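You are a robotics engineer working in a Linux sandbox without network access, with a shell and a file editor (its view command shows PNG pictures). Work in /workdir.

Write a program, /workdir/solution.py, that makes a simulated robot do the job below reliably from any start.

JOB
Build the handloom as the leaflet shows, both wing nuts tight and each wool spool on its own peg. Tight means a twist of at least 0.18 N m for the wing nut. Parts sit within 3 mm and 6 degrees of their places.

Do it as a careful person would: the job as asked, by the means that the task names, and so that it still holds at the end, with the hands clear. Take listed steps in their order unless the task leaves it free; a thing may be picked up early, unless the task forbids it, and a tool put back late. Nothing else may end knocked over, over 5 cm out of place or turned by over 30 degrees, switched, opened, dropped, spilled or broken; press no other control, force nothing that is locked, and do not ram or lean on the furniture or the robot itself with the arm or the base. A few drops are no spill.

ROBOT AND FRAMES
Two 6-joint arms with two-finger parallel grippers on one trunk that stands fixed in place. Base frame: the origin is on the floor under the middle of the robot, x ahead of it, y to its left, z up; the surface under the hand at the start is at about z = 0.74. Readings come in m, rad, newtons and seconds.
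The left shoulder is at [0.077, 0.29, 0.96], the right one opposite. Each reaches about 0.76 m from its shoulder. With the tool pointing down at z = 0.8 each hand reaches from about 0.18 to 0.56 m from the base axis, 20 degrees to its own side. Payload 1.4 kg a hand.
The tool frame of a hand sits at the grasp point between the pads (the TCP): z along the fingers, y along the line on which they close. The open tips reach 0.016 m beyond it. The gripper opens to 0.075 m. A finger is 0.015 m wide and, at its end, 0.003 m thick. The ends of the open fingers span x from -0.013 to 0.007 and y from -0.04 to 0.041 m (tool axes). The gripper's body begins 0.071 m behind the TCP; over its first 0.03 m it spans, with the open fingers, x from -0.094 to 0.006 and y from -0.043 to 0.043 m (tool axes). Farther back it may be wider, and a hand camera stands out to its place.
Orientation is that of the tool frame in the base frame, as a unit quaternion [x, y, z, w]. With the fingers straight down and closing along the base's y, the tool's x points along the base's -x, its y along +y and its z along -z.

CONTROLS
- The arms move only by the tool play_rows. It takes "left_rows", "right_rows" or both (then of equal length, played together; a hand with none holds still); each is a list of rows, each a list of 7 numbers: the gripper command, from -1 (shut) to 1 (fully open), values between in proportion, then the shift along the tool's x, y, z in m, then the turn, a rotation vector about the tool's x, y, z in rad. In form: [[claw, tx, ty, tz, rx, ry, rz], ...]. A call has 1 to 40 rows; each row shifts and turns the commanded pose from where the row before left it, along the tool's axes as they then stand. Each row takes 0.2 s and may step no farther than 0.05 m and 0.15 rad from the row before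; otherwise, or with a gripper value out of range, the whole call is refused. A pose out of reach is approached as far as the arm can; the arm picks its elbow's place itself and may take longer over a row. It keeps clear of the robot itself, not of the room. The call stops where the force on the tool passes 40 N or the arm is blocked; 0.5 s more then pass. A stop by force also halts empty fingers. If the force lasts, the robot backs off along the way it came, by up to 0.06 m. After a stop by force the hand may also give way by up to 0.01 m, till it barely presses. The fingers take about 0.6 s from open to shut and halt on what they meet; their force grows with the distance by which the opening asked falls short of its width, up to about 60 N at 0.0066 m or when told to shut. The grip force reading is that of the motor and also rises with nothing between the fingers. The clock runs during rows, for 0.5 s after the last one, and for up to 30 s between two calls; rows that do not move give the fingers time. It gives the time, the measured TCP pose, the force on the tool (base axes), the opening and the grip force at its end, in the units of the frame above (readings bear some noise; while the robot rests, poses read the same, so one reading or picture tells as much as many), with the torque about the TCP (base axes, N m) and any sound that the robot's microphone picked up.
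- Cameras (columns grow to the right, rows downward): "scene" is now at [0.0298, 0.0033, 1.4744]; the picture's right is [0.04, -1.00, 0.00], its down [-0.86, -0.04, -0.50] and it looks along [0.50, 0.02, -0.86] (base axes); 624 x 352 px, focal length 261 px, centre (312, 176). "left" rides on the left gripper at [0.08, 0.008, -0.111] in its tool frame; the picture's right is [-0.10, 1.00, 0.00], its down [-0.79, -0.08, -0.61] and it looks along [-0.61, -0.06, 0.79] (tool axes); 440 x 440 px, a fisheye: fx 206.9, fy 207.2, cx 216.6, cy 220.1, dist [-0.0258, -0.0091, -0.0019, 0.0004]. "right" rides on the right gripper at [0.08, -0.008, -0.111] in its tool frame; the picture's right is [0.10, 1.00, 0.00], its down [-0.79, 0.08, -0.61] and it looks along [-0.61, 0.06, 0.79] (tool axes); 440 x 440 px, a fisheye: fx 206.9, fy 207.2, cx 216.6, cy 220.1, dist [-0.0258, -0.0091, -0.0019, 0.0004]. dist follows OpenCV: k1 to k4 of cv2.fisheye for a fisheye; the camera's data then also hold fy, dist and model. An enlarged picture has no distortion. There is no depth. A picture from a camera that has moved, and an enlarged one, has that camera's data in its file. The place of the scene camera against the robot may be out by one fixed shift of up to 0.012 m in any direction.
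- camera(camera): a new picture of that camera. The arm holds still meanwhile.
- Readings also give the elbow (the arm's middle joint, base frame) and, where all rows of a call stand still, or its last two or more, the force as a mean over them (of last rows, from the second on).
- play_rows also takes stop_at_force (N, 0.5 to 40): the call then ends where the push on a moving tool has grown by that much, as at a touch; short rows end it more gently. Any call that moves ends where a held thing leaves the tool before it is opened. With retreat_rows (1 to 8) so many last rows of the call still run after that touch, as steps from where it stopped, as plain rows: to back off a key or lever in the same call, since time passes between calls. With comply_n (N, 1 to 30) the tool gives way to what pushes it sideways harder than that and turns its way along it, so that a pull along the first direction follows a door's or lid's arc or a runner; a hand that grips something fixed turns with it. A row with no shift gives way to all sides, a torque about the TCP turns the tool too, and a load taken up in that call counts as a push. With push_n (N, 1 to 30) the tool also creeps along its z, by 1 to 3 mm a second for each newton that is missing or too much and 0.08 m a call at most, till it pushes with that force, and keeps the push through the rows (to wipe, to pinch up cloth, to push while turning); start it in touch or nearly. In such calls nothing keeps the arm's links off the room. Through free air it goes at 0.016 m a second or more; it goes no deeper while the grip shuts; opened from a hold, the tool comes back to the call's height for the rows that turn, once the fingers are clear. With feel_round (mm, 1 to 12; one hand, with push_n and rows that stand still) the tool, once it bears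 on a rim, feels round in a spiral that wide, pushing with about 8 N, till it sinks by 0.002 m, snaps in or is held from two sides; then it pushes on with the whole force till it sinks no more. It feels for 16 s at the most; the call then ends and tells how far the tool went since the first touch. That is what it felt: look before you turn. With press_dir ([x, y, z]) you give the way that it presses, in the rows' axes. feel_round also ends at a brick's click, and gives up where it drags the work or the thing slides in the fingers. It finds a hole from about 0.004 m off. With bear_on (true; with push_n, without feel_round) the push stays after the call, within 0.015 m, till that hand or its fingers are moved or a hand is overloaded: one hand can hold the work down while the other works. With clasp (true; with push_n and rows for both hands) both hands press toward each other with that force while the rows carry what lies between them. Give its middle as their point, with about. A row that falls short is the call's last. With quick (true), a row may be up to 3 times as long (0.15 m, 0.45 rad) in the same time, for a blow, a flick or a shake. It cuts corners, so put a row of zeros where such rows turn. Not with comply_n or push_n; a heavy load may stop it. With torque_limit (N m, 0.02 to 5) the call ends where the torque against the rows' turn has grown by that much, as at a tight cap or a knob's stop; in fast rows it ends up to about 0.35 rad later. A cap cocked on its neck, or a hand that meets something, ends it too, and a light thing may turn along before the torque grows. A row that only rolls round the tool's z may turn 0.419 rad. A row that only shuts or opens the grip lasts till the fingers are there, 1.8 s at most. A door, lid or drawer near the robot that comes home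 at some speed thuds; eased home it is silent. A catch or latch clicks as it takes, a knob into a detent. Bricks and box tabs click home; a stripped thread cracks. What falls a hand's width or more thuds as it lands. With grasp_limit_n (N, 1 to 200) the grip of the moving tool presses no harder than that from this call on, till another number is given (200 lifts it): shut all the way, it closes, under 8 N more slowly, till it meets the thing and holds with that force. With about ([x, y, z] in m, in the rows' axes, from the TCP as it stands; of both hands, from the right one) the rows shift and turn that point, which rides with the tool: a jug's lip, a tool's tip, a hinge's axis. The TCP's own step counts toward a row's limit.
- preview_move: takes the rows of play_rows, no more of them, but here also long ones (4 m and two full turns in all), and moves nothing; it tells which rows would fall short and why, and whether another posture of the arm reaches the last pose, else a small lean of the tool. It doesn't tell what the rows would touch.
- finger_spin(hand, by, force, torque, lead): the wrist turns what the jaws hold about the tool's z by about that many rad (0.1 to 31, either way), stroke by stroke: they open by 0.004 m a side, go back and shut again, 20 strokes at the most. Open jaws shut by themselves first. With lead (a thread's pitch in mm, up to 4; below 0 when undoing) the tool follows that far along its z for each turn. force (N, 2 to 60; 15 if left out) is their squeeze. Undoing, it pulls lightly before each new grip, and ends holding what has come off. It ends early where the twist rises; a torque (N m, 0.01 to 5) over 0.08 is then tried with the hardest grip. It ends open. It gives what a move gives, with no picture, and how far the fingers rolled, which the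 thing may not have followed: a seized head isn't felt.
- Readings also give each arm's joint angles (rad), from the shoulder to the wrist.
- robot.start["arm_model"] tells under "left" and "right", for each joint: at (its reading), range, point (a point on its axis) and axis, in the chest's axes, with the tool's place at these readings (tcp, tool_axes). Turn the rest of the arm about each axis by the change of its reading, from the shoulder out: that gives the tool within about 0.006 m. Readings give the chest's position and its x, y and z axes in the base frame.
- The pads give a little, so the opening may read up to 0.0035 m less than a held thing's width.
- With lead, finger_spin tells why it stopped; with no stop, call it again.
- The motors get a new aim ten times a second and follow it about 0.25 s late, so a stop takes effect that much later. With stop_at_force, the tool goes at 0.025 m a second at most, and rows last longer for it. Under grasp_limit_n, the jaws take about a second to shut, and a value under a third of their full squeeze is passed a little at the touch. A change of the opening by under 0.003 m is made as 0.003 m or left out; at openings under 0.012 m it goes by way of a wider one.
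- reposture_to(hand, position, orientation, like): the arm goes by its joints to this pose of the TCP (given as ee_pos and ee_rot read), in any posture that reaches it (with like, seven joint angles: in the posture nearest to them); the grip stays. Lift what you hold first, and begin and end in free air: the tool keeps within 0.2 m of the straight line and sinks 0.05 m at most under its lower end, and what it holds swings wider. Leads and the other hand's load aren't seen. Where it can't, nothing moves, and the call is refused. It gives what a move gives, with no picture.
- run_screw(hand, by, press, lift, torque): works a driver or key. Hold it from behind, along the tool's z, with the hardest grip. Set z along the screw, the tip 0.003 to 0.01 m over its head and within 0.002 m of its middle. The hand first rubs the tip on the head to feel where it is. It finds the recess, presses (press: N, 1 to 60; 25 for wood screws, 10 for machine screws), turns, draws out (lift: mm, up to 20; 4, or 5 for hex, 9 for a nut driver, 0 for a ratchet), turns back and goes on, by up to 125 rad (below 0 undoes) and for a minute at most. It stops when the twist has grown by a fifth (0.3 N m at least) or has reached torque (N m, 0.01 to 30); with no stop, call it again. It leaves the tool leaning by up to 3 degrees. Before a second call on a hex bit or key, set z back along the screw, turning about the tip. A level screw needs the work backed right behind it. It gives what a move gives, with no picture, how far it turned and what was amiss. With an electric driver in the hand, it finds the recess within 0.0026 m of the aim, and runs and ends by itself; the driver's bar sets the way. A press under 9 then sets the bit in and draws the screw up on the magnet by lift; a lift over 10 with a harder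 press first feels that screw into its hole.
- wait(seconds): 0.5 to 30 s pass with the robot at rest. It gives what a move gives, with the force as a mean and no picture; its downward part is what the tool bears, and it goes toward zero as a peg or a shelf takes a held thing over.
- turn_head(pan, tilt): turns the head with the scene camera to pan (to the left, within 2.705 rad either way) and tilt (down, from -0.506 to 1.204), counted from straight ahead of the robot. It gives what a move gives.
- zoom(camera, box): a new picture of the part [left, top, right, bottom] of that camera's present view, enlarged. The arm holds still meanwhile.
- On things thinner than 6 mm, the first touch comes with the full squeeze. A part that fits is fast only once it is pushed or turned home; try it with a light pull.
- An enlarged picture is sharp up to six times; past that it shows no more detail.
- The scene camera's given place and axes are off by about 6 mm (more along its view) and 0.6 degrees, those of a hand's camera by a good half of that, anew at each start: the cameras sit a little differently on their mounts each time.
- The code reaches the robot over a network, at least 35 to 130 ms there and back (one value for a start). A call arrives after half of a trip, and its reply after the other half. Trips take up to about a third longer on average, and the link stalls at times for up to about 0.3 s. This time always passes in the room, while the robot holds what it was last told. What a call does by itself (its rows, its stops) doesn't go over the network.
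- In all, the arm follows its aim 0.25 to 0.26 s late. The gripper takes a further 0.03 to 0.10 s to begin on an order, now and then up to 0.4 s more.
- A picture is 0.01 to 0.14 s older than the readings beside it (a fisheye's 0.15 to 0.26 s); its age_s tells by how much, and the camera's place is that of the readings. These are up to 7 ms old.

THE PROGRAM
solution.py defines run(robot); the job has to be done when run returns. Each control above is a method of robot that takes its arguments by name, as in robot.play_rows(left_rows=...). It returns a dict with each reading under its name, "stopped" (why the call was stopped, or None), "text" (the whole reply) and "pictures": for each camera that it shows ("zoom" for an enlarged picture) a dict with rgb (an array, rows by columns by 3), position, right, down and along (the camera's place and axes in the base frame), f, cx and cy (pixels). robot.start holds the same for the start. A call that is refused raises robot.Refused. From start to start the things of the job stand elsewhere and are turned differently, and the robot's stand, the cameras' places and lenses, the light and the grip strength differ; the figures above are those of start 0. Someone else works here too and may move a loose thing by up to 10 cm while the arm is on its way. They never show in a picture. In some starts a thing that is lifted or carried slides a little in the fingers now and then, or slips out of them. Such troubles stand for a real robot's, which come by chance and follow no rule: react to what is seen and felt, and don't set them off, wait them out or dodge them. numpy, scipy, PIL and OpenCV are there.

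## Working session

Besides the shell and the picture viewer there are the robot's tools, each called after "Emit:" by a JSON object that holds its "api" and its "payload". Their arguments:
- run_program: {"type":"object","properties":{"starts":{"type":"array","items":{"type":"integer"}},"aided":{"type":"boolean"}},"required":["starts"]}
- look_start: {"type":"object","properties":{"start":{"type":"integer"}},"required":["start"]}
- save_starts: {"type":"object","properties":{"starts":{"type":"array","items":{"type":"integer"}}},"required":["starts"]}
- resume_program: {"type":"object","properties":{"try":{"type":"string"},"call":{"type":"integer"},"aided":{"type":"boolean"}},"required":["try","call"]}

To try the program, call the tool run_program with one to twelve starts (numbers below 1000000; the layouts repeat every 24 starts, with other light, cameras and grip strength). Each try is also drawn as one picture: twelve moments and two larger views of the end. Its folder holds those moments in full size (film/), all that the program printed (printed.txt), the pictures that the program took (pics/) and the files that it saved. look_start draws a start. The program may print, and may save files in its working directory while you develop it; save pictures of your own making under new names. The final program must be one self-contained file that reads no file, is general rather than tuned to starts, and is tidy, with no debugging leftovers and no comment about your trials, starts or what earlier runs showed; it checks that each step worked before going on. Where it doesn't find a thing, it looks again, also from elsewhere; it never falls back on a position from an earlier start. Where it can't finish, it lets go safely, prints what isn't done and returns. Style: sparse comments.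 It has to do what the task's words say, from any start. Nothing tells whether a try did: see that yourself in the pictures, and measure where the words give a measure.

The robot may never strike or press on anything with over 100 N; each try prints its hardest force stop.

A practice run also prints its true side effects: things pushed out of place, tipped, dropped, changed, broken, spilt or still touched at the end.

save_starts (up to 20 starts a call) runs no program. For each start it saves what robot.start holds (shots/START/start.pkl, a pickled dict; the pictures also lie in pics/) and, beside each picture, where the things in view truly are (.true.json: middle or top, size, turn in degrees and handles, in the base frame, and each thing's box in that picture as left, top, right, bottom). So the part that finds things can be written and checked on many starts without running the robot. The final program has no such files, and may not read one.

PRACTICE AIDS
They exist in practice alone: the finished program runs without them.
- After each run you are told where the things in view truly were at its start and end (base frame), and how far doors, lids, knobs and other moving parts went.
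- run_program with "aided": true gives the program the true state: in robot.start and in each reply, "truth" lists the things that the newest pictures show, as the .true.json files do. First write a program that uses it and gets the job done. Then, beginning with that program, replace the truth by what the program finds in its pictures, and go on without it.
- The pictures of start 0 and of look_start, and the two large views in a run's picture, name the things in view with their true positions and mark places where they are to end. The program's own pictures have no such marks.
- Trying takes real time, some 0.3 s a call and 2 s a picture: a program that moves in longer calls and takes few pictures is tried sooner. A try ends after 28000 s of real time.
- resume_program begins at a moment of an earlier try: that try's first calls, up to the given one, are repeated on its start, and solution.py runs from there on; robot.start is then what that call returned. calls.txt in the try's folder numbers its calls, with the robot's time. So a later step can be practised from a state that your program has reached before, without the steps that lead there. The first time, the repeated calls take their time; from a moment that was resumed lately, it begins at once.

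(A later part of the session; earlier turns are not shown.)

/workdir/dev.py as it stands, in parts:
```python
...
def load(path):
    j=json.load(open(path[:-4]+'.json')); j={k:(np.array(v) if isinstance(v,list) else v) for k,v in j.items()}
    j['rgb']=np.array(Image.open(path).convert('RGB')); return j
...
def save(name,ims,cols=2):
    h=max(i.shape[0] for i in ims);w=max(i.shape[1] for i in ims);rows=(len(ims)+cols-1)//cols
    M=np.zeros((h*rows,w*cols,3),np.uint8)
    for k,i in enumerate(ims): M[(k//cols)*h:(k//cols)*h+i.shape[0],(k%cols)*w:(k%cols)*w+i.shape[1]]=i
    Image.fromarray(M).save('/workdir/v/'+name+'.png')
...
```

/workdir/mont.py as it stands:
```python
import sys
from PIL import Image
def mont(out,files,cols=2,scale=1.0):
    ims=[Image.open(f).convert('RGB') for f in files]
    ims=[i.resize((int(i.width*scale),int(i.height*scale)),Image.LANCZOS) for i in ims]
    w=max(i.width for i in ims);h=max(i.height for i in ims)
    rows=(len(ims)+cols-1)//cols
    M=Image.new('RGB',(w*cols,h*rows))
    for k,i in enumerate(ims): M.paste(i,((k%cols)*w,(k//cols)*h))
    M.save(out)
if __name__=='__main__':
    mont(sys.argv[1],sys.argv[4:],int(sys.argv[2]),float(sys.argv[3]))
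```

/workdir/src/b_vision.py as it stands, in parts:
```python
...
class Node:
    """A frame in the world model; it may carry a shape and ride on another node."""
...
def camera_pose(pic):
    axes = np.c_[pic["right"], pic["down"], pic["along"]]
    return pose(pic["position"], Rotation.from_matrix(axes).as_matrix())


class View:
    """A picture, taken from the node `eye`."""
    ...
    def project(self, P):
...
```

View /workdir/v/a.png

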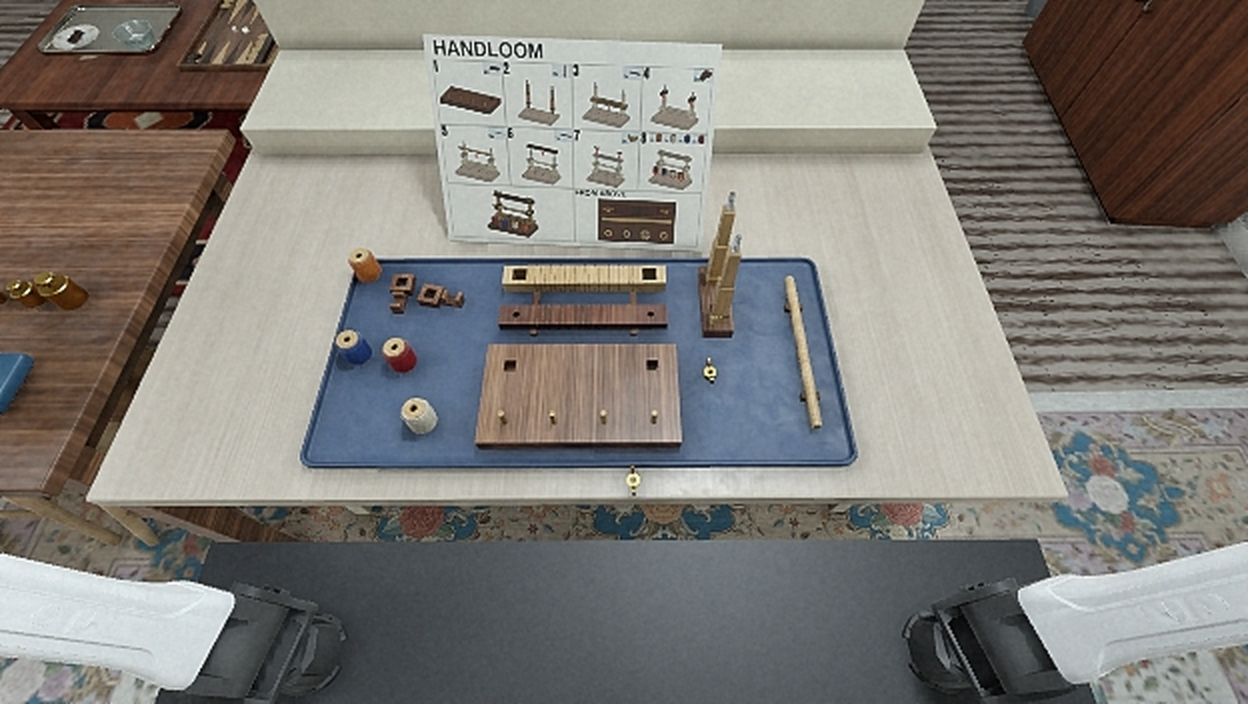

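Emit:
{"api": "run_program", "payload": {"starts": [0,1,2,3,5,7,9,11,13,17,19,22], "aided": true}}

```text
start 0: the program ran to its end; ended at 8 s after 24 calls; force stops 0; side effects: none; picture: runs/012_start0/film.png
truly, at the start (base frame, m): loom post middle [0.454, -0.19, 0.846], turned -90.0 degrees; forked bracket middle [0.488, 0.186, 0.756], turned -136.0 degrees; loom post middle [0.526, -0.19, 0.846], turned -90.0 degrees; forked bracket middle [0.446, 0.342, 0.756], turned 96.0 degrees; thick lower beam middle [0.528, 0.01, 0.765], turned -90.0 degrees; heddle rod middle [0.405, -0.309, 0.761], turned 0.0 degrees; dark top beam middle [0.458, 0.01, 0.762], turned -90.0 degrees; red wool spool middle [0.417, 0.285, 0.771], turned -95.0 degrees; blue wool spool middle [0.287, 0.35, 0.771], turned 112.0 degrees; cream wool spool middle [0.527, 0.345, 0.771], turned -80.0 degrees; orange wool spool middle [0.316, 0.278, 0.771], turned 155.0 degrees; wing nut middle [0.269, -0.184, 0.756], turned 97.0 degrees; wing nut middle [0.337, -0.199, 0.756], turned -147.0 degrees; loom base middle [0.33, 0.01, 0.774], turned -90.0 degrees; blue tray middle [0.405, 0.01, 0.753], turned -90.0 degrees; loom leaflet middle [0.71, 0.019, 0.873], turned -91.0 degrees
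truly, at the end (base frame, m): loom post middle [0.454, -0.19, 0.846], turned -90.0 degrees; forked bracket middle [0.488, 0.186, 0.756], turned -136.0 degrees; loom post middle [0.526, -0.19, 0.846], turned -90.0 degrees; forked bracket middle [0.446, 0.342, 0.756], turned 96.0 degrees; thick lower beam middle [0.528, 0.01, 0.765], turned -90.0 degrees; heddle rod middle [0.405, -0.309, 0.761], turned 0.0 degrees; dark top beam middle [0.458, 0.01, 0.762], turned -90.0 degrees; red wool spool middle [0.417, 0.285, 0.771], turned -95.0 degrees; blue wool spool middle [0.287, 0.35, 0.771], turned 112.0 degrees; cream wool spool middle [0.527, 0.345, 0.771], turned -80.0 degrees; orange wool spool middle [0.316, 0.278, 0.771], turned 155.0 degrees; wing nut middle [0.269, -0.184, 0.756], turned 97.0 degrees; wing nut middle [0.337, -0.199, 0.756], turned -147.0 degrees

start 1: the program ran to its end; ended at 7 s after 24 calls; force stops 0; side effects: none; picture: runs/012_start1/film.png
truly, at the start (base frame, m): loom post middle [0.554, -0.29, 0.846], turned -90.0 degrees; forked bracket middle [0.589, 0.097, 0.756], turned -88.0 degrees; loom post middle [0.626, -0.29, 0.846], turned -90.0 degrees; forked bracket middle [0.584, 0.197, 0.756], turned 89.0 degrees; thick lower beam middle [0.628, -0.09, 0.765], turned -90.0 degrees; heddle rod middle [0.505, -0.409, 0.761], turned 0.0 degrees; dark top beam middle [0.558, -0.09, 0.762], turned -90.0 degrees; red wool spool middle [0.454, 0.093, 0.771], turned -155.0 degrees; blue wool spool middle [0.359, 0.108, 0.771], turned 104.0 degrees; cream wool spool middle [0.354, 0.222, 0.771], turned -59.0 degrees; orange wool spool middle [0.497, 0.256, 0.771], turned 134.0 degrees; wing nut middle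 [0.503, -0.32, 0.756], turned -28.0 degrees; wing nut middle [0.482, -0.51, 0.75], turned 68.0 degrees; loom base middle [0.43, -0.09, 0.774], turned -90.0 degrees; blue tray middle [0.505, -0.09, 0.753], turned -90.0 degrees
truly, at the end (base frame, m): loom post middle [0.554, -0.29, 0.846], turned -90.0 degrees; forked bracket middle [0.589, 0.097, 0.756], turned -88.0 degrees; loom post middle [0.626, -0.29, 0.846], turned -90.0 degrees; forked bracket middle [0.584, 0.197, 0.756], turned 89.0 degrees; thick lower beam middle [0.628, -0.09, 0.765], turned -90.0 degrees; heddle rod middle [0.505, -0.409, 0.761], turned 0.0 degrees; dark top beam middle [0.558, -0.09, 0.762], turned -90.0 degrees; red wool spool middle [0.454, 0.093, 0.771], turned -155.0 degrees; blue wool spool middle [0.359, 0.108, 0.771], turned 104.0 degrees; cream wool spool middle [0.354, 0.222, 0.771], turned -59.0 degrees; orange wool spool middle [0.497, 0.256, 0.771], turned 134.0 degrees; wing nut middle [0.503, -0.32, 0.756], turned -28.0 degrees; wing nut middle [0.482, -0.51, 0.75], turned 68.0 degrees

start 2: the program ran to its end; ended at 6 s after 17 calls; force stops 0; side effects: none; picture: runs/012_start2/film.png
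truly, at the start (base frame, m): loom post middle [0.504, -0.24, 0.846], turned -90.0 degrees; forked bracket middle [0.357, 0.291, 0.756], turned -88.0 degrees; loom post middle [0.576, -0.24, 0.846], turned -90.0 degrees; forked bracket middle [0.586, 0.277, 0.756], turned 84.0 degrees; thick lower beam middle [0.578, -0.04, 0.765], turned -90.0 degrees; heddle rod middle [0.455, -0.359, 0.761], turned 0.0 degrees; dark top beam middle [0.508, -0.04, 0.762], turned -90.0 degrees; red wool spool middle [0.559, 0.171, 0.771], turned -108.0 degrees; blue wool spool middle [0.369, 0.204, 0.771], turned 172.0 degrees; cream wool spool middle [0.453, 0.184, 0.771], turned -150.0 degrees; orange wool spool middle [0.259, 0.166, 0.765], turned 146.0 degrees; wing nut middle [0.308, -0.284, 0.756], turned -46.0 degrees; wing nut middle [0.582, -0.308, 0.756], turned 109.0 degrees
truly, at the end (base frame, m): loom post middle [0.504, -0.24, 0.846], turned -90.0 degrees; forked bracket middle [0.357, 0.291, 0.756], turned -88.0 degrees; loom post middle [0.576, -0.24, 0.846], turned -90.0 degrees; forked bracket middle [0.586, 0.277, 0.756], turned 84.0 degrees; thick lower beam middle [0.578, -0.04, 0.765], turned -90.0 degrees; heddle rod middle [0.455, -0.359, 0.761], turned 0.0 degrees; dark top beam middle [0.508, -0.04, 0.762], turned -90.0 degrees; red wool spool middle [0.559, 0.171, 0.771], turned -108.0 degrees; blue wool spool middle [0.369, 0.204, 0.771], turned 172.0 degrees; cream wool spool middle [0.453, 0.184, 0.771], turned -150.0 degrees; orange wool spool middle [0.259, 0.166, 0.765], turned 146.0 degrees; wing nut middle [0.308, -0.284, 0.756], turned -46.0 degrees; wing nut middle [0.582, -0.308, 0.756], turned 109.0 degrees

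start 3: the program ran to its end; ended at 7 s after 24 calls; force stops 0; side effects: none; picture: runs/012_start3/film.png
truly, at the start (base frame, m): loom post middle [0.568, -0.154, 0.846], turned -90.0 degrees; forked bracket middle [0.55, 0.239, 0.756], turned -2.0 degrees; loom post middle [0.64, -0.154, 0.846], turned -90.0 degrees; forked bracket middle [0.64, 0.307, 0.756], turned -126.0 degrees; thick lower beam middle [0.642, 0.046, 0.765], turned -90.0 degrees; heddle rod middle [0.519, -0.273, 0.761], turned 0.0 degrees; dark top beam middle [0.572, 0.046, 0.762], turned -90.0 degrees; red wool spool middle [0.313, 0.097, 0.765], turned 169.0 degrees; blue wool spool middle [0.314, 0.33, 0.765], turned 27.0 degrees; cream wool spool middle [0.445, 0.329, 0.771], turned -63.0 degrees; orange wool spool middle [0.429, 0.264, 0.771], turned -33.0 degrees; wing nut middle [0.324, -0.123, 0.75], turned 71.0 degrees; wing nut middle [0.559, -0.225, 0.756], turned 159.0 degrees; loom base middle [0.444, 0.046, 0.774], turned -90.0 degrees; blue tray middle [0.519, 0.046, 0.753], turned -90.0 degrees
truly, at the end (base frame, m): loom post middle [0.568, -0.154, 0.846], turned -90.0 degrees; forked bracket middle [0.55, 0.239, 0.756], turned -2.0 degrees; loom post middle [0.64, -0.154, 0.846], turned -90.0 degrees; forked bracket middle [0.64, 0.307, 0.756], turned -126.0 degrees; thick lower beam middle [0.642, 0.046, 0.765], turned -90.0 degrees; heddle rod middle [0.519, -0.273, 0.761], turned 0.0 degrees; dark top beam middle [0.572, 0.046, 0.762], turned -90.0 degrees; red wool spool middle [0.313, 0.097, 0.765], turned 169.0 degrees; blue wool spool middle [0.314, 0.33, 0.765], turned 27.0 degrees; cream wool spool middle [0.445, 0.329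, 0.771], turned -63.0 degrees; orange wool spool middle [0.429, 0.264, 0.771], turned -33.0 degrees; wing nut middle [0.324, -0.123, 0.75], turned 71.0 degrees; wing nut middle [0.559, -0.225, 0.756], turned 159.0 degrees

start 5: the program ran to its end; ended at 8 s after 17 calls; force stops 0; side effects: none; picture: runs/012_start5/film.png
truly, at the start (base frame, m): loom post middle [0.504, -0.19, 0.846], turned -90.0 degrees; forked bracket middle [0.507, 0.215, 0.756], turned 175.0 degrees; loom post middle [0.576, -0.19, 0.846], turned -90.0 degrees; forked bracket middle [0.367, 0.334, 0.756], turned -170.0 degrees; thick lower beam middle [0.578, 0.01, 0.765], turned -90.0 degrees; heddle rod middle [0.455, -0.309, 0.761], turned 0.0 degrees; dark top beam middle [0.508, 0.01, 0.762], turned -90.0 degrees; red wool spool middle [0.381, 0.231, 0.771], turned -159.0 degrees; blue wool spool middle [0.261, 0.204, 0.765], turned -117.0 degrees; cream wool spool middle [0.311, 0.306, 0.771], turned 180.0 degrees; orange wool spool middle [0.261, -0.05, 0.765], turned 113.0 degrees; wing nut middle [0.344, -0.176, 0.756], turned -170.0 degrees; wing nut middle [0.25, -0.176, 0.75], turned 81.0 degrees; loom base middle [0.38, 0.01, 0.774], turned -90.0 degrees; blue tray middle [0.455, 0.01, 0.753], turned -90.0 degrees
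truly, at the end (base frame, m): loom post middle [0.504, -0.19, 0.846], turned -90.0 degrees; forked bracket middle [0.507, 0.215, 0.756], turned 175.0 degrees; loom post middle [0.576, -0.19, 0.846], turned -90.0 degrees; forked bracket middle [0.367, 0.334, 0.756], turned -170.0 degrees; thick lower beam middle [0.578, 0.01, 0.765], turned -90.0 degrees; heddle rod middle [0.455, -0.309, 0.761], turned 0.0 degrees; dark top beam middle [0.508, 0.01, 0.762], turned -90.0 degrees; red wool spool middle [0.381, 0.231, 0.771], turned -159.0 degrees; blue wool spool middle [0.261, 0.204, 0.765], turned -117.0 degrees; cream wool spool middle [0.311, 0.306, 0.771], turned 180.0 degrees; orange wool spool middle [0.261, -0.05, 0.765], turned 113.0 degrees; wing nut middle [0.344, -0.176, 0.756], turned -170.0 degrees; wing nut middle [0.25, -0.176, 0.75], turned 81.0 degrees

start 7: the program ran to its end; ended at 8 s after 23 calls; force stops 0; side effects: none; picture: runs/012_start7/film.png
truly, at the start (base frame, m): loom post middle [0.504, -0.29, 0.846], turned -90.0 degrees; forked bracket middle [0.468, 0.109, 0.756], turned 73.0 degrees; loom post middle [0.576, -0.29, 0.846], turned -90.0 degrees; forked bracket middle [0.513, 0.233, 0.756], turned -144.0 degrees; thick lower beam middle [0.578, -0.09, 0.765], turned -90.0 degrees; heddle rod middle [0.455, -0.409, 0.761], turned 0.0 degrees; dark top beam middle [0.508, -0.09, 0.762], turned -90.0 degrees; red wool spool middle [0.442, 0.235, 0.771], turned -175.0 degrees; blue wool spool middle [0.306, 0.2, 0.771], turned 131.0 degrees; cream wool spool middle [0.383, 0.187, 0.771], turned 100.0 degrees; orange wool spool middle [0.323, 0.131, 0.771], turned 47.0 degrees; wing nut middle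 [0.304, -0.329, 0.756], turned 104.0 degrees; wing nut middle [0.539, -0.361, 0.756], turned -54.0 degrees; loom base middle [0.38, -0.09, 0.774], turned -90.0 degrees; blue tray middle [0.455, -0.09, 0.753], turned -90.0 degrees
truly, at the end (base frame, m): loom post middle [0.504, -0.29, 0.846], turned -90.0 degrees; forked bracket middle [0.468, 0.109, 0.756], turned 73.0 degrees; loom post middle [0.576, -0.29, 0.846], turned -90.0 degrees; forked bracket middle [0.513, 0.233, 0.756], turned -144.0 degrees; thick lower beam middle [0.578, -0.09, 0.765], turned -90.0 degrees; heddle rod middle [0.455, -0.409, 0.761], turned 0.0 degrees; dark top beam middle [0.508, -0.09, 0.762], turned -90.0 degrees; red wool spool middle [0.442, 0.235, 0.771], turned -175.0 degrees; blue wool spool middle [0.306, 0.2, 0.771], turned 131.0 degrees; cream wool spool middle [0.383, 0.187, 0.771], turned 100.0 degrees; orange wool spool middle [0.323, 0.131, 0.771], turned 47.0 degrees; wing nut middle [0.304, -0.329, 0.756], turned 104.0 degrees; wing nut middle [0.539, -0.361, 0.756], turned -54.0 degrees

start 9: the program ran to its end; ended at 6 s after 24 calls; force stops 0; side effects: none; picture: runs/012_start9/film.png
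truly, at the start (base frame, m): loom post middle [0.504, -0.24, 0.846], turned -90.0 degrees; forked bracket middle [0.564, 0.297, 0.756], turned -99.0 degrees; loom post middle [0.576, -0.24, 0.846], turned -90.0 degrees; forked bracket middle [0.492, 0.277, 0.756], turned 171.0 degrees; thick lower beam middle [0.578, -0.04, 0.765], turned -90.0 degrees; heddle rod middle [0.455, -0.359, 0.761], turned 0.0 degrees; dark top beam middle [0.508, -0.04, 0.762], turned -90.0 degrees; red wool spool middle [0.314, 0.242, 0.771], turned 145.0 degrees; blue wool spool middle [0.459, 0.154, 0.771], turned -158.0 degrees; cream wool spool middle [0.433, 0.306, 0.771], turned -17.0 degrees; orange wool spool middle [0.703, 0.231, 0.765], turned 99.0 degrees; wing nut middle [0.431, -0.503, 0.75], turned -14.0 degrees; wing nut middle [0.264, -0.243, 0.75], turned -45.0 degrees; brass weight of 500 g middle [0.55, 0.75, 0.779], turned 90.0 degrees
truly, at the end (base frame, m): loom post middle [0.504, -0.24, 0.846], turned -90.0 degrees; forked bracket middle [0.564, 0.297, 0.756], turned -99.0 degrees; loom post middle [0.576, -0.24, 0.846], turned -90.0 degrees; forked bracket middle [0.492, 0.277, 0.756], turned 171.0 degrees; thick lower beam middle [0.578, -0.04, 0.765], turned -90.0 degrees; heddle rod middle [0.455, -0.359, 0.761], turned 0.0 degrees; dark top beam middle [0.508, -0.04, 0.762], turned -90.0 degrees; red wool spool middle [0.314, 0.242, 0.771], turned 145.0 degrees; blue wool spool middle [0.459, 0.154, 0.771], turned -158.0 degrees; cream wool spool middle [0.433, 0.306, 0.771], turned -17.0 degrees; orange wool spool middle [0.703, 0.231, 0.765], turned 99.0 degrees; wing nut middle [0.431, -0.503, 0.75], turned -14.0 degrees; wing nut middle [0.264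, -0.243, 0.75], turned -45.0 degrees

start 11: the program ran to its end; ended at 8 s after 25 calls; force stops 0; side effects: none; picture: runs/012_start11/film.png
truly, at the start (base frame, m): loom post middle [0.554, -0.29, 0.846], turned -90.0 degrees; forked bracket middle [0.58, 0.107, 0.756], turned -30.0 degrees; loom post middle [0.626, -0.29, 0.846], turned -90.0 degrees; forked bracket middle [0.566, 0.246, 0.756], turned -78.0 degrees; thick lower beam middle [0.628, -0.09, 0.765], turned -90.0 degrees; heddle rod middle [0.505, -0.409, 0.761], turned 0.0 degrees; dark top beam middle [0.558, -0.09, 0.762], turned -90.0 degrees; red wool spool middle [0.505, 0.131, 0.771], turned 28.0 degrees; blue wool spool middle [0.42, 0.083, 0.771], turned -118.0 degrees; cream wool spool middle [0.427, 0.18, 0.771], turned -146.0 degrees; orange wool spool middle [0.704, 0.215, 0.765], turned 32.0 degrees; wing nut middle [0.478, -0.368, 0.756], turned 3.0 degrees; wing nut middle [0.401, -0.517, 0.75], turned -41.0 degrees; loom base middle [0.43, -0.09, 0.774], turned -90.0 degrees; blue tray middle [0.505, -0.09, 0.753], turned -90.0 degrees
truly, at the end (base frame, m): loom post middle [0.554, -0.29, 0.846], turned -90.0 degrees; forked bracket middle [0.58, 0.107, 0.756], turned -30.0 degrees; loom post middle [0.626, -0.29, 0.846], turned -90.0 degrees; forked bracket middle [0.566, 0.246, 0.756], turned -78.0 degrees; thick lower beam middle [0.628, -0.09, 0.765], turned -90.0 degrees; heddle rod middle [0.505, -0.409, 0.761], turned 0.0 degrees; dark top beam middle [0.558, -0.09, 0.762], turned -90.0 degrees; red wool spool middle [0.505, 0.131, 0.771], turned 28.0 degrees; blue wool spool middle [0.42, 0.083, 0.771], turned -118.0 degrees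; cream wool spool middle [0.427, 0.18, 0.771], turned -146.0 degrees; orange wool spool middle [0.704, 0.215, 0.765], turned 32.0 degrees; wing nut middle [0.478, -0.368, 0.756], turned 3.0 degrees; wing nut middle [0.401, -0.517, 0.75], turned -41.0 degrees

start 13: the program ran to its end; ended at 9 s after 24 calls; force stops 0; side effects: none; picture: runs/012_start13/film.png
truly, at the start (base frame, m): loom post middle [0.504, -0.24, 0.846], turned -90.0 degrees; forked bracket middle [0.474, 0.165, 0.756], turned 108.0 degrees; loom post middle [0.576, -0.24, 0.846], turned -90.0 degrees; forked bracket middle [0.709, 0.237, 0.75], turned -174.0 degrees; thick lower beam middle [0.578, -0.04, 0.765], turned -90.0 degrees; heddle rod middle [0.455, -0.359, 0.761], turned 0.0 degrees; dark top beam middle [0.508, -0.04, 0.762], turned -90.0 degrees; red wool spool middle [0.305, 0.295, 0.771], turned -107.0 degrees; blue wool spool middle [0.501, 0.304, 0.771], turned -39.0 degrees; cream wool spool middle [0.373, 0.188, 0.771], turned -148.0 degrees; orange wool spool middle [0.572, 0.252, 0.771], turned -139.0 degrees; wing nut middle [0.309, -0.295, 0.756], turned -24.0 degrees; loom base middle [0.38, -0.04, 0.774], turned -90.0 degrees; blue tray middle [0.455, -0.04, 0.753], turned -90.0 degrees
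truly, at the end (base frame, m): loom post middle [0.504, -0.24, 0.846], turned -90.0 degrees; forked bracket middle [0.474, 0.165, 0.756], turned 108.0 degrees; loom post middle [0.576, -0.24, 0.846], turned -90.0 degrees; forked bracket middle [0.709, 0.237, 0.75], turned -174.0 degrees; thick lower beam middle [0.578, -0.04, 0.765], turned -90.0 degrees; heddle rod middle [0.455, -0.359, 0.761], turned 0.0 degrees; dark top beam middle [0.508, -0.04, 0.762], turned -90.0 degrees; red wool spool middle [0.305, 0.295, 0.771], turned -107.0 degrees; blue wool spool middle [0.501, 0.304, 0.771], turned -39.0 degrees; cream wool spool middle [0.373, 0.188, 0.771], turned -148.0 degrees; orange wool spool middle [0.572, 0.252, 0.771], turned -139.0 degrees; wing nut middle [0.669, -0.32, 0.75], turned 107.0 degrees; wing nut middle [0.309, -0.295, 0.756], turned -24.0 degrees

start 17: the program ran to its end; ended at 8 s after 24 calls; force stops 0; side effects: none; picture: runs/012_start17/film.png
truly, at the start (base frame, m): loom post middle [0.504, -0.19, 0.846], turned -90.0 degrees; forked bracket middle [0.561, 0.194, 0.756], turned 136.0 degrees; loom post middle [0.576, -0.19, 0.846], turned -90.0 degrees; forked bracket middle [0.539, 0.27, 0.756], turned -90.0 degrees; thick lower beam middle [0.578, 0.01, 0.765], turned -90.0 degrees; heddle rod middle [0.455, -0.309, 0.761], turned 0.0 degrees; dark top beam middle [0.508, 0.01, 0.762], turned -90.0 degrees; red wool spool middle [0.481, 0.339, 0.771], turned 60.0 degrees; blue wool spool middle [0.364, 0.2, 0.771], turned 171.0 degrees; cream wool spool middle [0.377, 0.348, 0.771], turned 103.0 degrees; orange wool spool middle [0.494, 0.168, 0.771], turned -179.0 degrees; wing nut middle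 [0.319, -0.224, 0.756], turned 64.0 degrees; loom base middle [0.38, 0.01, 0.774], turned -90.0 degrees; blue tray middle [0.455, 0.01, 0.753], turned -90.0 degrees
truly, at the end (base frame, m): loom post middle [0.504, -0.19, 0.846], turned -90.0 degrees; forked bracket middle [0.561, 0.194, 0.756], turned 136.0 degrees; loom post middle [0.576, -0.19, 0.846], turned -90.0 degrees; forked bracket middle [0.539, 0.27, 0.756], turned -90.0 degrees; thick lower beam middle [0.578, 0.01, 0.765], turned -90.0 degrees; heddle rod middle [0.455, -0.309, 0.761], turned 0.0 degrees; dark top beam middle [0.508, 0.01, 0.762], turned -90.0 degrees; red wool spool middle [0.481, 0.339, 0.771], turned 60.0 degrees; blue wool spool middle [0.364, 0.2, 0.771], turned 171.0 degrees; cream wool spool middle [0.377, 0.348, 0.771], turned 103.0 degrees; orange wool spool middle [0.494, 0.168, 0.771], turned -179.0 degrees; wing nut middle [0.598, -0.267, 0.756], turned 136.0 degrees; wing nut middle [0.319, -0.224, 0.756], turned 64.0 degrees

start 19: the program ran to its end; ended at 7 s after 25 calls; force stops 0; side effects: none; picture: runs/012_start19/film.png
truly, at the start (base frame, m): loom post middle [0.554, -0.24, 0.846], turned -90.0 degrees; forked bracket middle [0.635, 0.178, 0.756], turned -42.0 degrees; loom post middle [0.626, -0.24, 0.846], turned -90.0 degrees; forked bracket middle [0.535, 0.153, 0.756], turned 76.0 degrees; thick lower beam middle [0.624, -0.019, 0.765], turned -91.0 degrees; heddle rod middle [0.505, -0.359, 0.761], turned 0.0 degrees; dark top beam middle [0.558, -0.04, 0.762], turned -90.0 degrees; red wool spool middle [0.531, 0.223, 0.771], turned 174.0 degrees; blue wool spool middle [0.471, 0.213, 0.771], turned 3.0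 degrees; cream wool spool middle [0.453, 0.278, 0.771], turned 11.0 degrees; orange wool spool middle [0.376, 0.206, 0.771], turned -113.0 degrees; wing nut middle [0.581, -0.298, 0.756], turned 176.0 degrees; wing nut middle [0.303, -0.273, 0.75], turned 89.0 degrees
truly, at the end (base frame, m): loom post middle [0.554, -0.24, 0.846], turned -90.0 degrees; forked bracket middle [0.635, 0.178, 0.756], turned -42.0 degrees; loom post middle [0.626, -0.24, 0.846], turned -90.0 degrees; forked bracket middle [0.535, 0.153, 0.756], turned 76.0 degrees; thick lower beam middle [0.624, -0.019, 0.765], turned -91.0 degrees; heddle rod middle [0.505, -0.359, 0.761], turned 0.0 degrees; dark top beam middle [0.558, -0.04, 0.762], turned -90.0 degrees; red wool spool middle [0.531, 0.223, 0.771], turned 174.0 degrees; blue wool spool middle [0.471, 0.213, 0.771], turned 3.0 degrees; cream wool spool middle [0.453, 0.278, 0.771], turned 11.0 degrees; orange wool spool middle [0.376, 0.206, 0.771], turned -113.0 degrees; wing nut middle [0.581, -0.298, 0.756], turned 176.0 degrees; wing nut middle [0.303, -0.273, 0.75], turned 89.0 degrees

start 22: the program ran to its end; ended at 7 s after 25 calls; force stops 0; side effects: none; picture: runs/012_start22/film.png
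truly, at the start (base frame, m): loom post middle [0.454, -0.24, 0.846], turned -90.0 degrees; forked bracket middle [0.473, 0.176, 0.756], turned -180.0 degrees; loom post middle [0.526, -0.24, 0.846], turned -90.0 degrees; forked bracket middle [0.48, 0.264, 0.756], turned 75.0 degrees; thick lower beam middle [0.528, -0.04, 0.765], turned -90.0 degrees; heddle rod middle [0.405, -0.359, 0.761], turned 0.0 degrees; dark top beam middle [0.458, -0.04, 0.762], turned -90.0 degrees; red wool spool middle [0.211, 0.245, 0.765], turned -120.0 degrees; blue wool spool middle [0.208, -0.023, 0.765], turned 146.0 degrees; cream wool spool middle [0.278, 0.299, 0.771], turned -38.0 degrees; orange wool spool middle [0.409, 0.156, 0.771], turned 74.0 degrees; wing nut middle [0.413, -0.306, 0.756], turned 164.0 degrees; wing nut middle [0.287, -0.225, 0.756], turned 162.0 degrees; loom base middle [0.33, -0.04, 0.774], turned -90.0 degrees; blue tray middle [0.405, -0.04, 0.753], turned -90.0 degrees; loom leaflet middle [0.716, -0.014, 0.873], turned -94.0 degrees
truly, at the end (base frame, m): loom post middle [0.454, -0.24, 0.846], turned -90.0 degrees; forked bracket middle [0.473, 0.176, 0.756], turned -180.0 degrees; loom post middle [0.526, -0.24, 0.846], turned -90.0 degrees; forked bracket middle [0.48, 0.264, 0.756], turned 75.0 degrees; thick lower beam middle [0.528, -0.04, 0.765], turned -90.0 degrees; heddle rod middle [0.405, -0.359, 0.761], turned 0.0 degrees; dark top beam middle [0.458, -0.04, 0.762], turned -90.0 degrees; red wool spool middle [0.211, 0.245, 0.765], turned -120.0 degrees; blue wool spool middle [0.208, -0.023, 0.765], turned 146.0 degrees; cream wool spool middle [0.278, 0.299, 0.771], turned -38.0 degrees; orange wool spool middle [0.409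, 0.156, 0.771], turned 74.0 degrees; wing nut middle [0.413, -0.306, 0.756], turned 164.0 degrees; wing nut middle [0.287, -0.225, 0.756], turned 162.0 degrees
```

```bash
cd /workdir; ./py mont.py v/a.png 3 0.95 runs/012_start*/pics/005_scene.png
```

```text
(no output)
```

View /workdir/v/a.png

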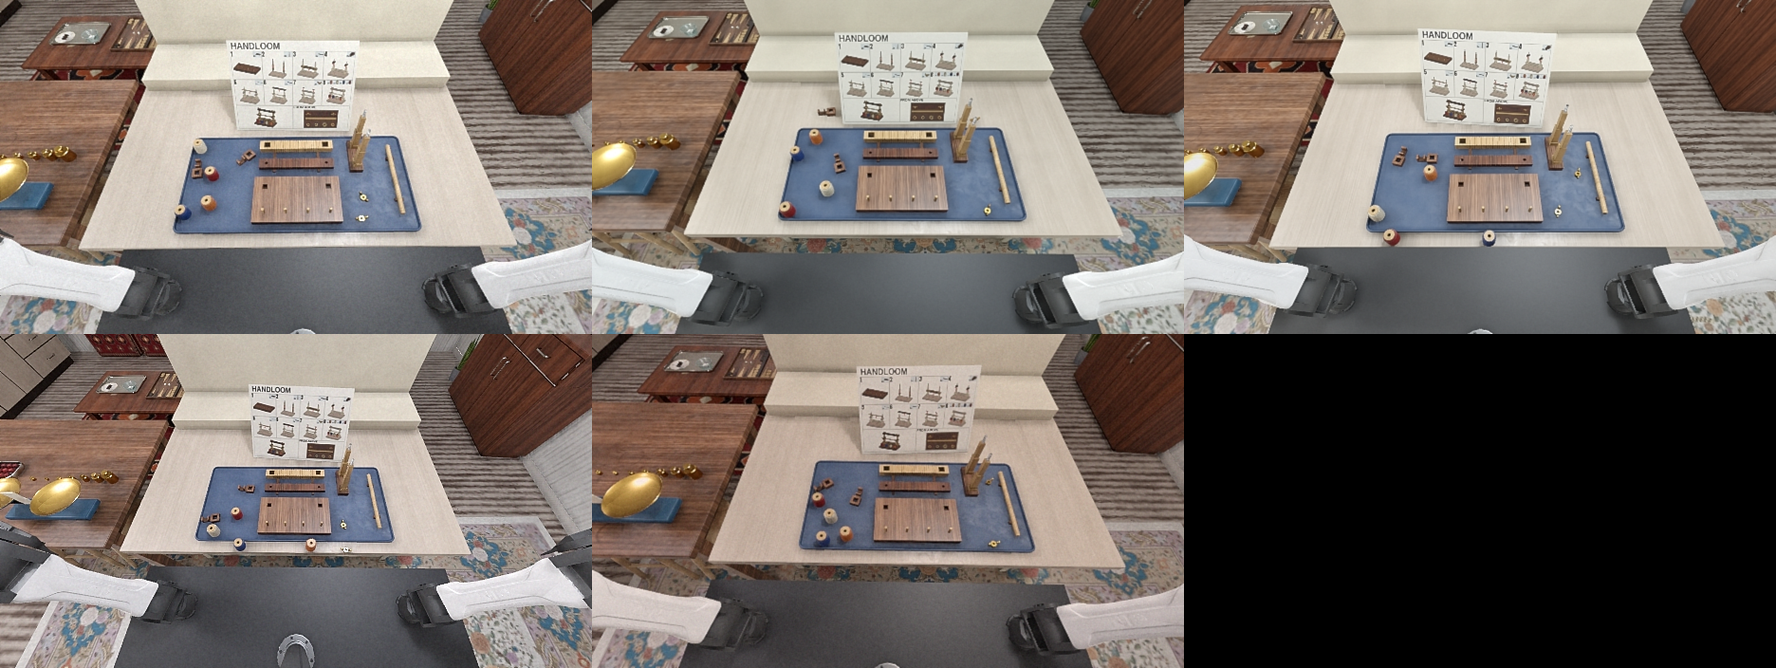

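```bash
cd /workdir; cat > mosaic.py <<'EOF'
from dev import *
import os
def build(d):
    sc=load(sorted(glob.glob(d+'/pics/*_scene.png'))[-1])
    M=cv2.resize(sc['rgb'],None,fx=6,fy=6,interpolation=cv2.INTER_CUBIC)
    for f in sorted(glob.glob(d+'/pics/*_zoom.png')):
        z=load(f);k=6*sc['f']/z['f']
        ox,oy=6*sc['cx']-z['cx']*k,6*sc['cy']-z['cy']*k
        assert abs(k-1)<0.002,k
        x,y=int(round(ox)),int(round(oy));h,w=z['rgb'].shape[:2]
        M[y:y+h,x:x+w]=z['rgb'][:M.shape[0]-y,:M.shape[1]-x]
    big=dict(sc,rgb=M,f=sc['f']*6,cx=sc['cx']*6,cy=sc['cy']*6)
    t0,t1,r=pickle.load(open(d+'/truth.pkl','rb'))
    return sc,big,t1
if __name__=='__main__':
    os.makedirs('mos',exist_ok=True);ims=[]
    for d in glob.glob('runs/01[12]_start*'):
        s=int(d.split('start')[1]);sc,big,t=build(d)
        pickle.dump((sc,big,t),open(f'mos/{s}.pkl','wb'))
        lf=[x for x in t if 'leaflet' in x['name']][0];print(s,lf['centre'],lf['size'],lf['yaw'],lf['tilt'])
        v=View(big,Node('e',camera_pose(big)));u=v.project(np.array(lf['centre'])-[0.03,0,0.085]).astype(int)
        ims.append(big['rgb'][u[1]-110:u[1]+90,u[0]-280:u[0]+300])
    print(t[0])
    save('a',ims,3)
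EOF
./py mosaic.py
```

```text
Traceback (most recent call last):
  File "/workdir/mosaic.py", line 20, in <module>
    lf=[x for x in t if 'leaflet' in x['name']][0];print(s,lf['centre'],lf['size'],lf['yaw'],lf['tilt'])
       ~~~~~~~~~~~~~~~~~~~~~~~~~~~~~~~~~~~~~~~~^^^
IndexError: list index out of range
```

View /workdir/v/a.png

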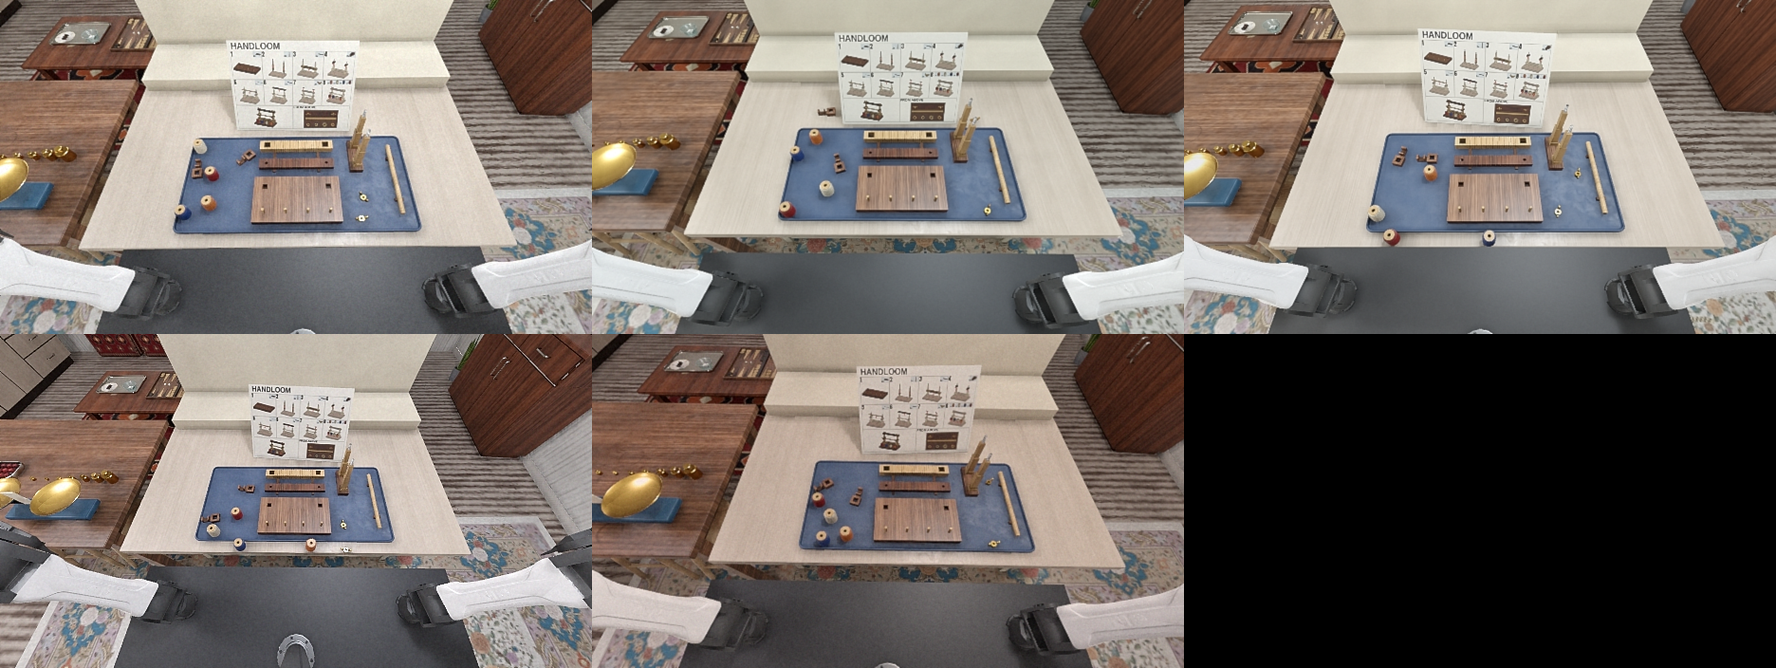

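```bash
cd /workdir; python3 - <<'EOF'
s=open('mosaic.py').read()
s=s.replace("lf=[x for x in t if 'leaflet' in x['name']][0];print(s,lf['centre'],lf['size'],lf['yaw'],lf['tilt'])","b=[x for x in t if 'loom base' in x['name']][0];lf=[x for x in t if 'leaflet' in x['name']];print(s,len(t),[(np.array(l['centre'])-b['centre'],l['size'],l['yaw']) for l in lf])")
s=s.replace("np.array(lf['centre'])-[0.03,0,0.085]","np.array([b['centre'][0]+0.35,b['centre'][1],0.79])").replace("u[0]-280:u[0]+300","u[0]-300:u[0]+300")
open('mosaic.py','w').write(s)
EOF
./py mosaic.py
```

```text
Traceback (most recent call last):
  File "/workdir/mosaic.py", line 20, in <module>
    b=[x for x in t if 'loom base' in x['name']][0];lf=[x for x in t if 'leaflet' in x['name']];print(s,len(t),[(np.array(l['centre'])-b['centre'],l['size'],l['yaw']) for l in lf])
      ~~~~~~~~~~~~~~~~~~~~~~~~~~~~~~~~~~~~~~~~~~^^^
IndexError: list index out of range
```

```bash
cd /workdir; cat > /tmp/k.py <<'EOF'
import pickle,glob,json
for d in sorted(glob.glob('runs/01[12]_start*'))[:4]:
    t0,t1,r=pickle.load(open(d+'/truth.pkl','rb'))
    print(d,len(t0),len(t1),len(r.get('truth',[])),[x['name'] for x in t1])
print(t1[0]); print(r['text'])
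EOF
./py /tmp/k.py; ls runs/012_start0 runs/012_start0/film
```

```text
runs/011_start14 15 13 13 ['loom post', 'forked bracket', 'loom post', 'forked bracket', 'thick lower beam', 'heddle rod', 'dark top beam', 'red wool spool', 'blue wool spool', 'cream wool spool', 'orange wool spool', 'wing nut', 'wing nut']
runs/012_start0 16 13 13 ['loom post', 'forked bracket', 'loom post', 'forked bracket', 'thick lower beam', 'heddle rod', 'dark top beam', 'red wool spool', 'blue wool spool', 'cream wool spool', 'orange wool spool', 'wing nut', 'wing nut']
runs/012_start1 15 13 13 ['loom post', 'forked bracket', 'loom post', 'forked bracket', 'thick lower beam', 'heddle rod', 'dark top beam', 'red wool spool', 'blue wool spool', 'cream wool spool', 'orange wool spool', 'wing nut', 'wing nut']
runs/012_start11 15 13 13 ['loom post', 'forked bracket', 'loom post', 'forked bracket', 'thick lower beam', 'heddle rod', 'dark top beam', 'red wool spool', 'blue wool spool', 'cream wool spool', 'orange wool spool', 'wing nut', 'wing nut']
{'name': 'loom post', 'centre': [0.554, -0.29, 0.846], 'size': [0.026, 0.026, 0.198], 'yaw': -90.0, 'tilt': 0, 'foot_top_z': [0.747, 0.945]}
time_s: 5.7
left_ee_pos: [0.1187, 0.6008, 1.0008]
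left_ee_rot: [-0.562, 0.827, 0.007, 0.0]
left_force: [-1.7, -3.6, -3.6]
left_mean force: [-0.79, -4.48, -2.67]
left_moment: [0.1, 0.02, -0.05]
left_finger_gap: 0.0751
left_grasp_force: 0.0
left_joint angles: [-1.349, 0.293, 0.0, 1.403, 1.433, 1.581, -0.155]
left_elbow: [0.081, 0.394, 1.2129]
right_ee_pos: [0.121, -0.6031, 1.0011]
right_ee_rot: [0.566, 0.825, -0.007, 0.008]
right_force: [0.3, 0.9, 0.0]
right_mean force: [0.34, 0.84, -0.09]
right_moment: [-0.09, 0.03, -0.03]
right_finger_gap: 0.0751
right_grasp_force: 0.1
right_joint angles: [-1.351, 0.297, 0.0, 1.395, 1.429, 1.573, -0.148]
right_elbow: [0.0808, -0.395, 1.2119]
chest position: [-0.0, 0.0001, 0.96]
chest axes: [[1.0, 0.0, 0.0], [0.0, 1.0, 0.0], [0.0, 0.0, 1.0]]
head pan, tilt: [-0.002, 1.042]
runs/012_start0:
calls.txt
film
film.png
pics
printed.txt
solution.py
truth.pkl

runs/012_start0/film:
00_0s.png
01_0s.png
02_5s.png
03_5s.png
04_5s.png
05_5s.png
06_5s.png
07_5s.png
08_5s.png
09_5s.png
10_8s.png
11_8s.png
```

```bash
cd /workdir; python3 - <<'EOF'
s=open('mosaic.py').read()
s=s.replace("b=[x for x in t if 'loom base' in x['name']][0];lf=[x for x in t if 'leaflet' in x['name']];print(s,len(t),[(np.array(l['centre'])-b['centre'],l['size'],l['yaw']) for l in lf])","b=dict(centre=np.array([x for x in t if 'rod' in x['name']][0]['centre'])-[0.075,-0.319,0])").replace("    print(t[0])\n","")
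open('mosaic.py','w').write(s)
EOF
./py mosaic.py && echo ok; cat > /tmp/k.py <<'EOF'
import json,glob,numpy as np
for s in range(24):
    th={}
    for c in ['scene','left','right']:
        for t in json.load(open(f'shots/{s}/pics/000_{c}.true.json'))['things']: th[t['name']]=t
    if 'loom leaflet' in th and 'heddle rod' in th:
        l=th['loom leaflet'];print(s,(np.array(l['centre'])-th['heddle rod']['centre']+[0.075,-0.319,0.761]).round(3),l['size'],l['yaw'])
EOF
./py /tmp/k.py
```

```text
ok
0 [0.38  0.009 0.873] [0.42, 0.193, 0.265] -91.0
10 [0.378 0.017 0.873] [0.42, 0.193, 0.265] -90.0
22 [0.386 0.026 0.873] [0.42, 0.193, 0.265] -94.0
```

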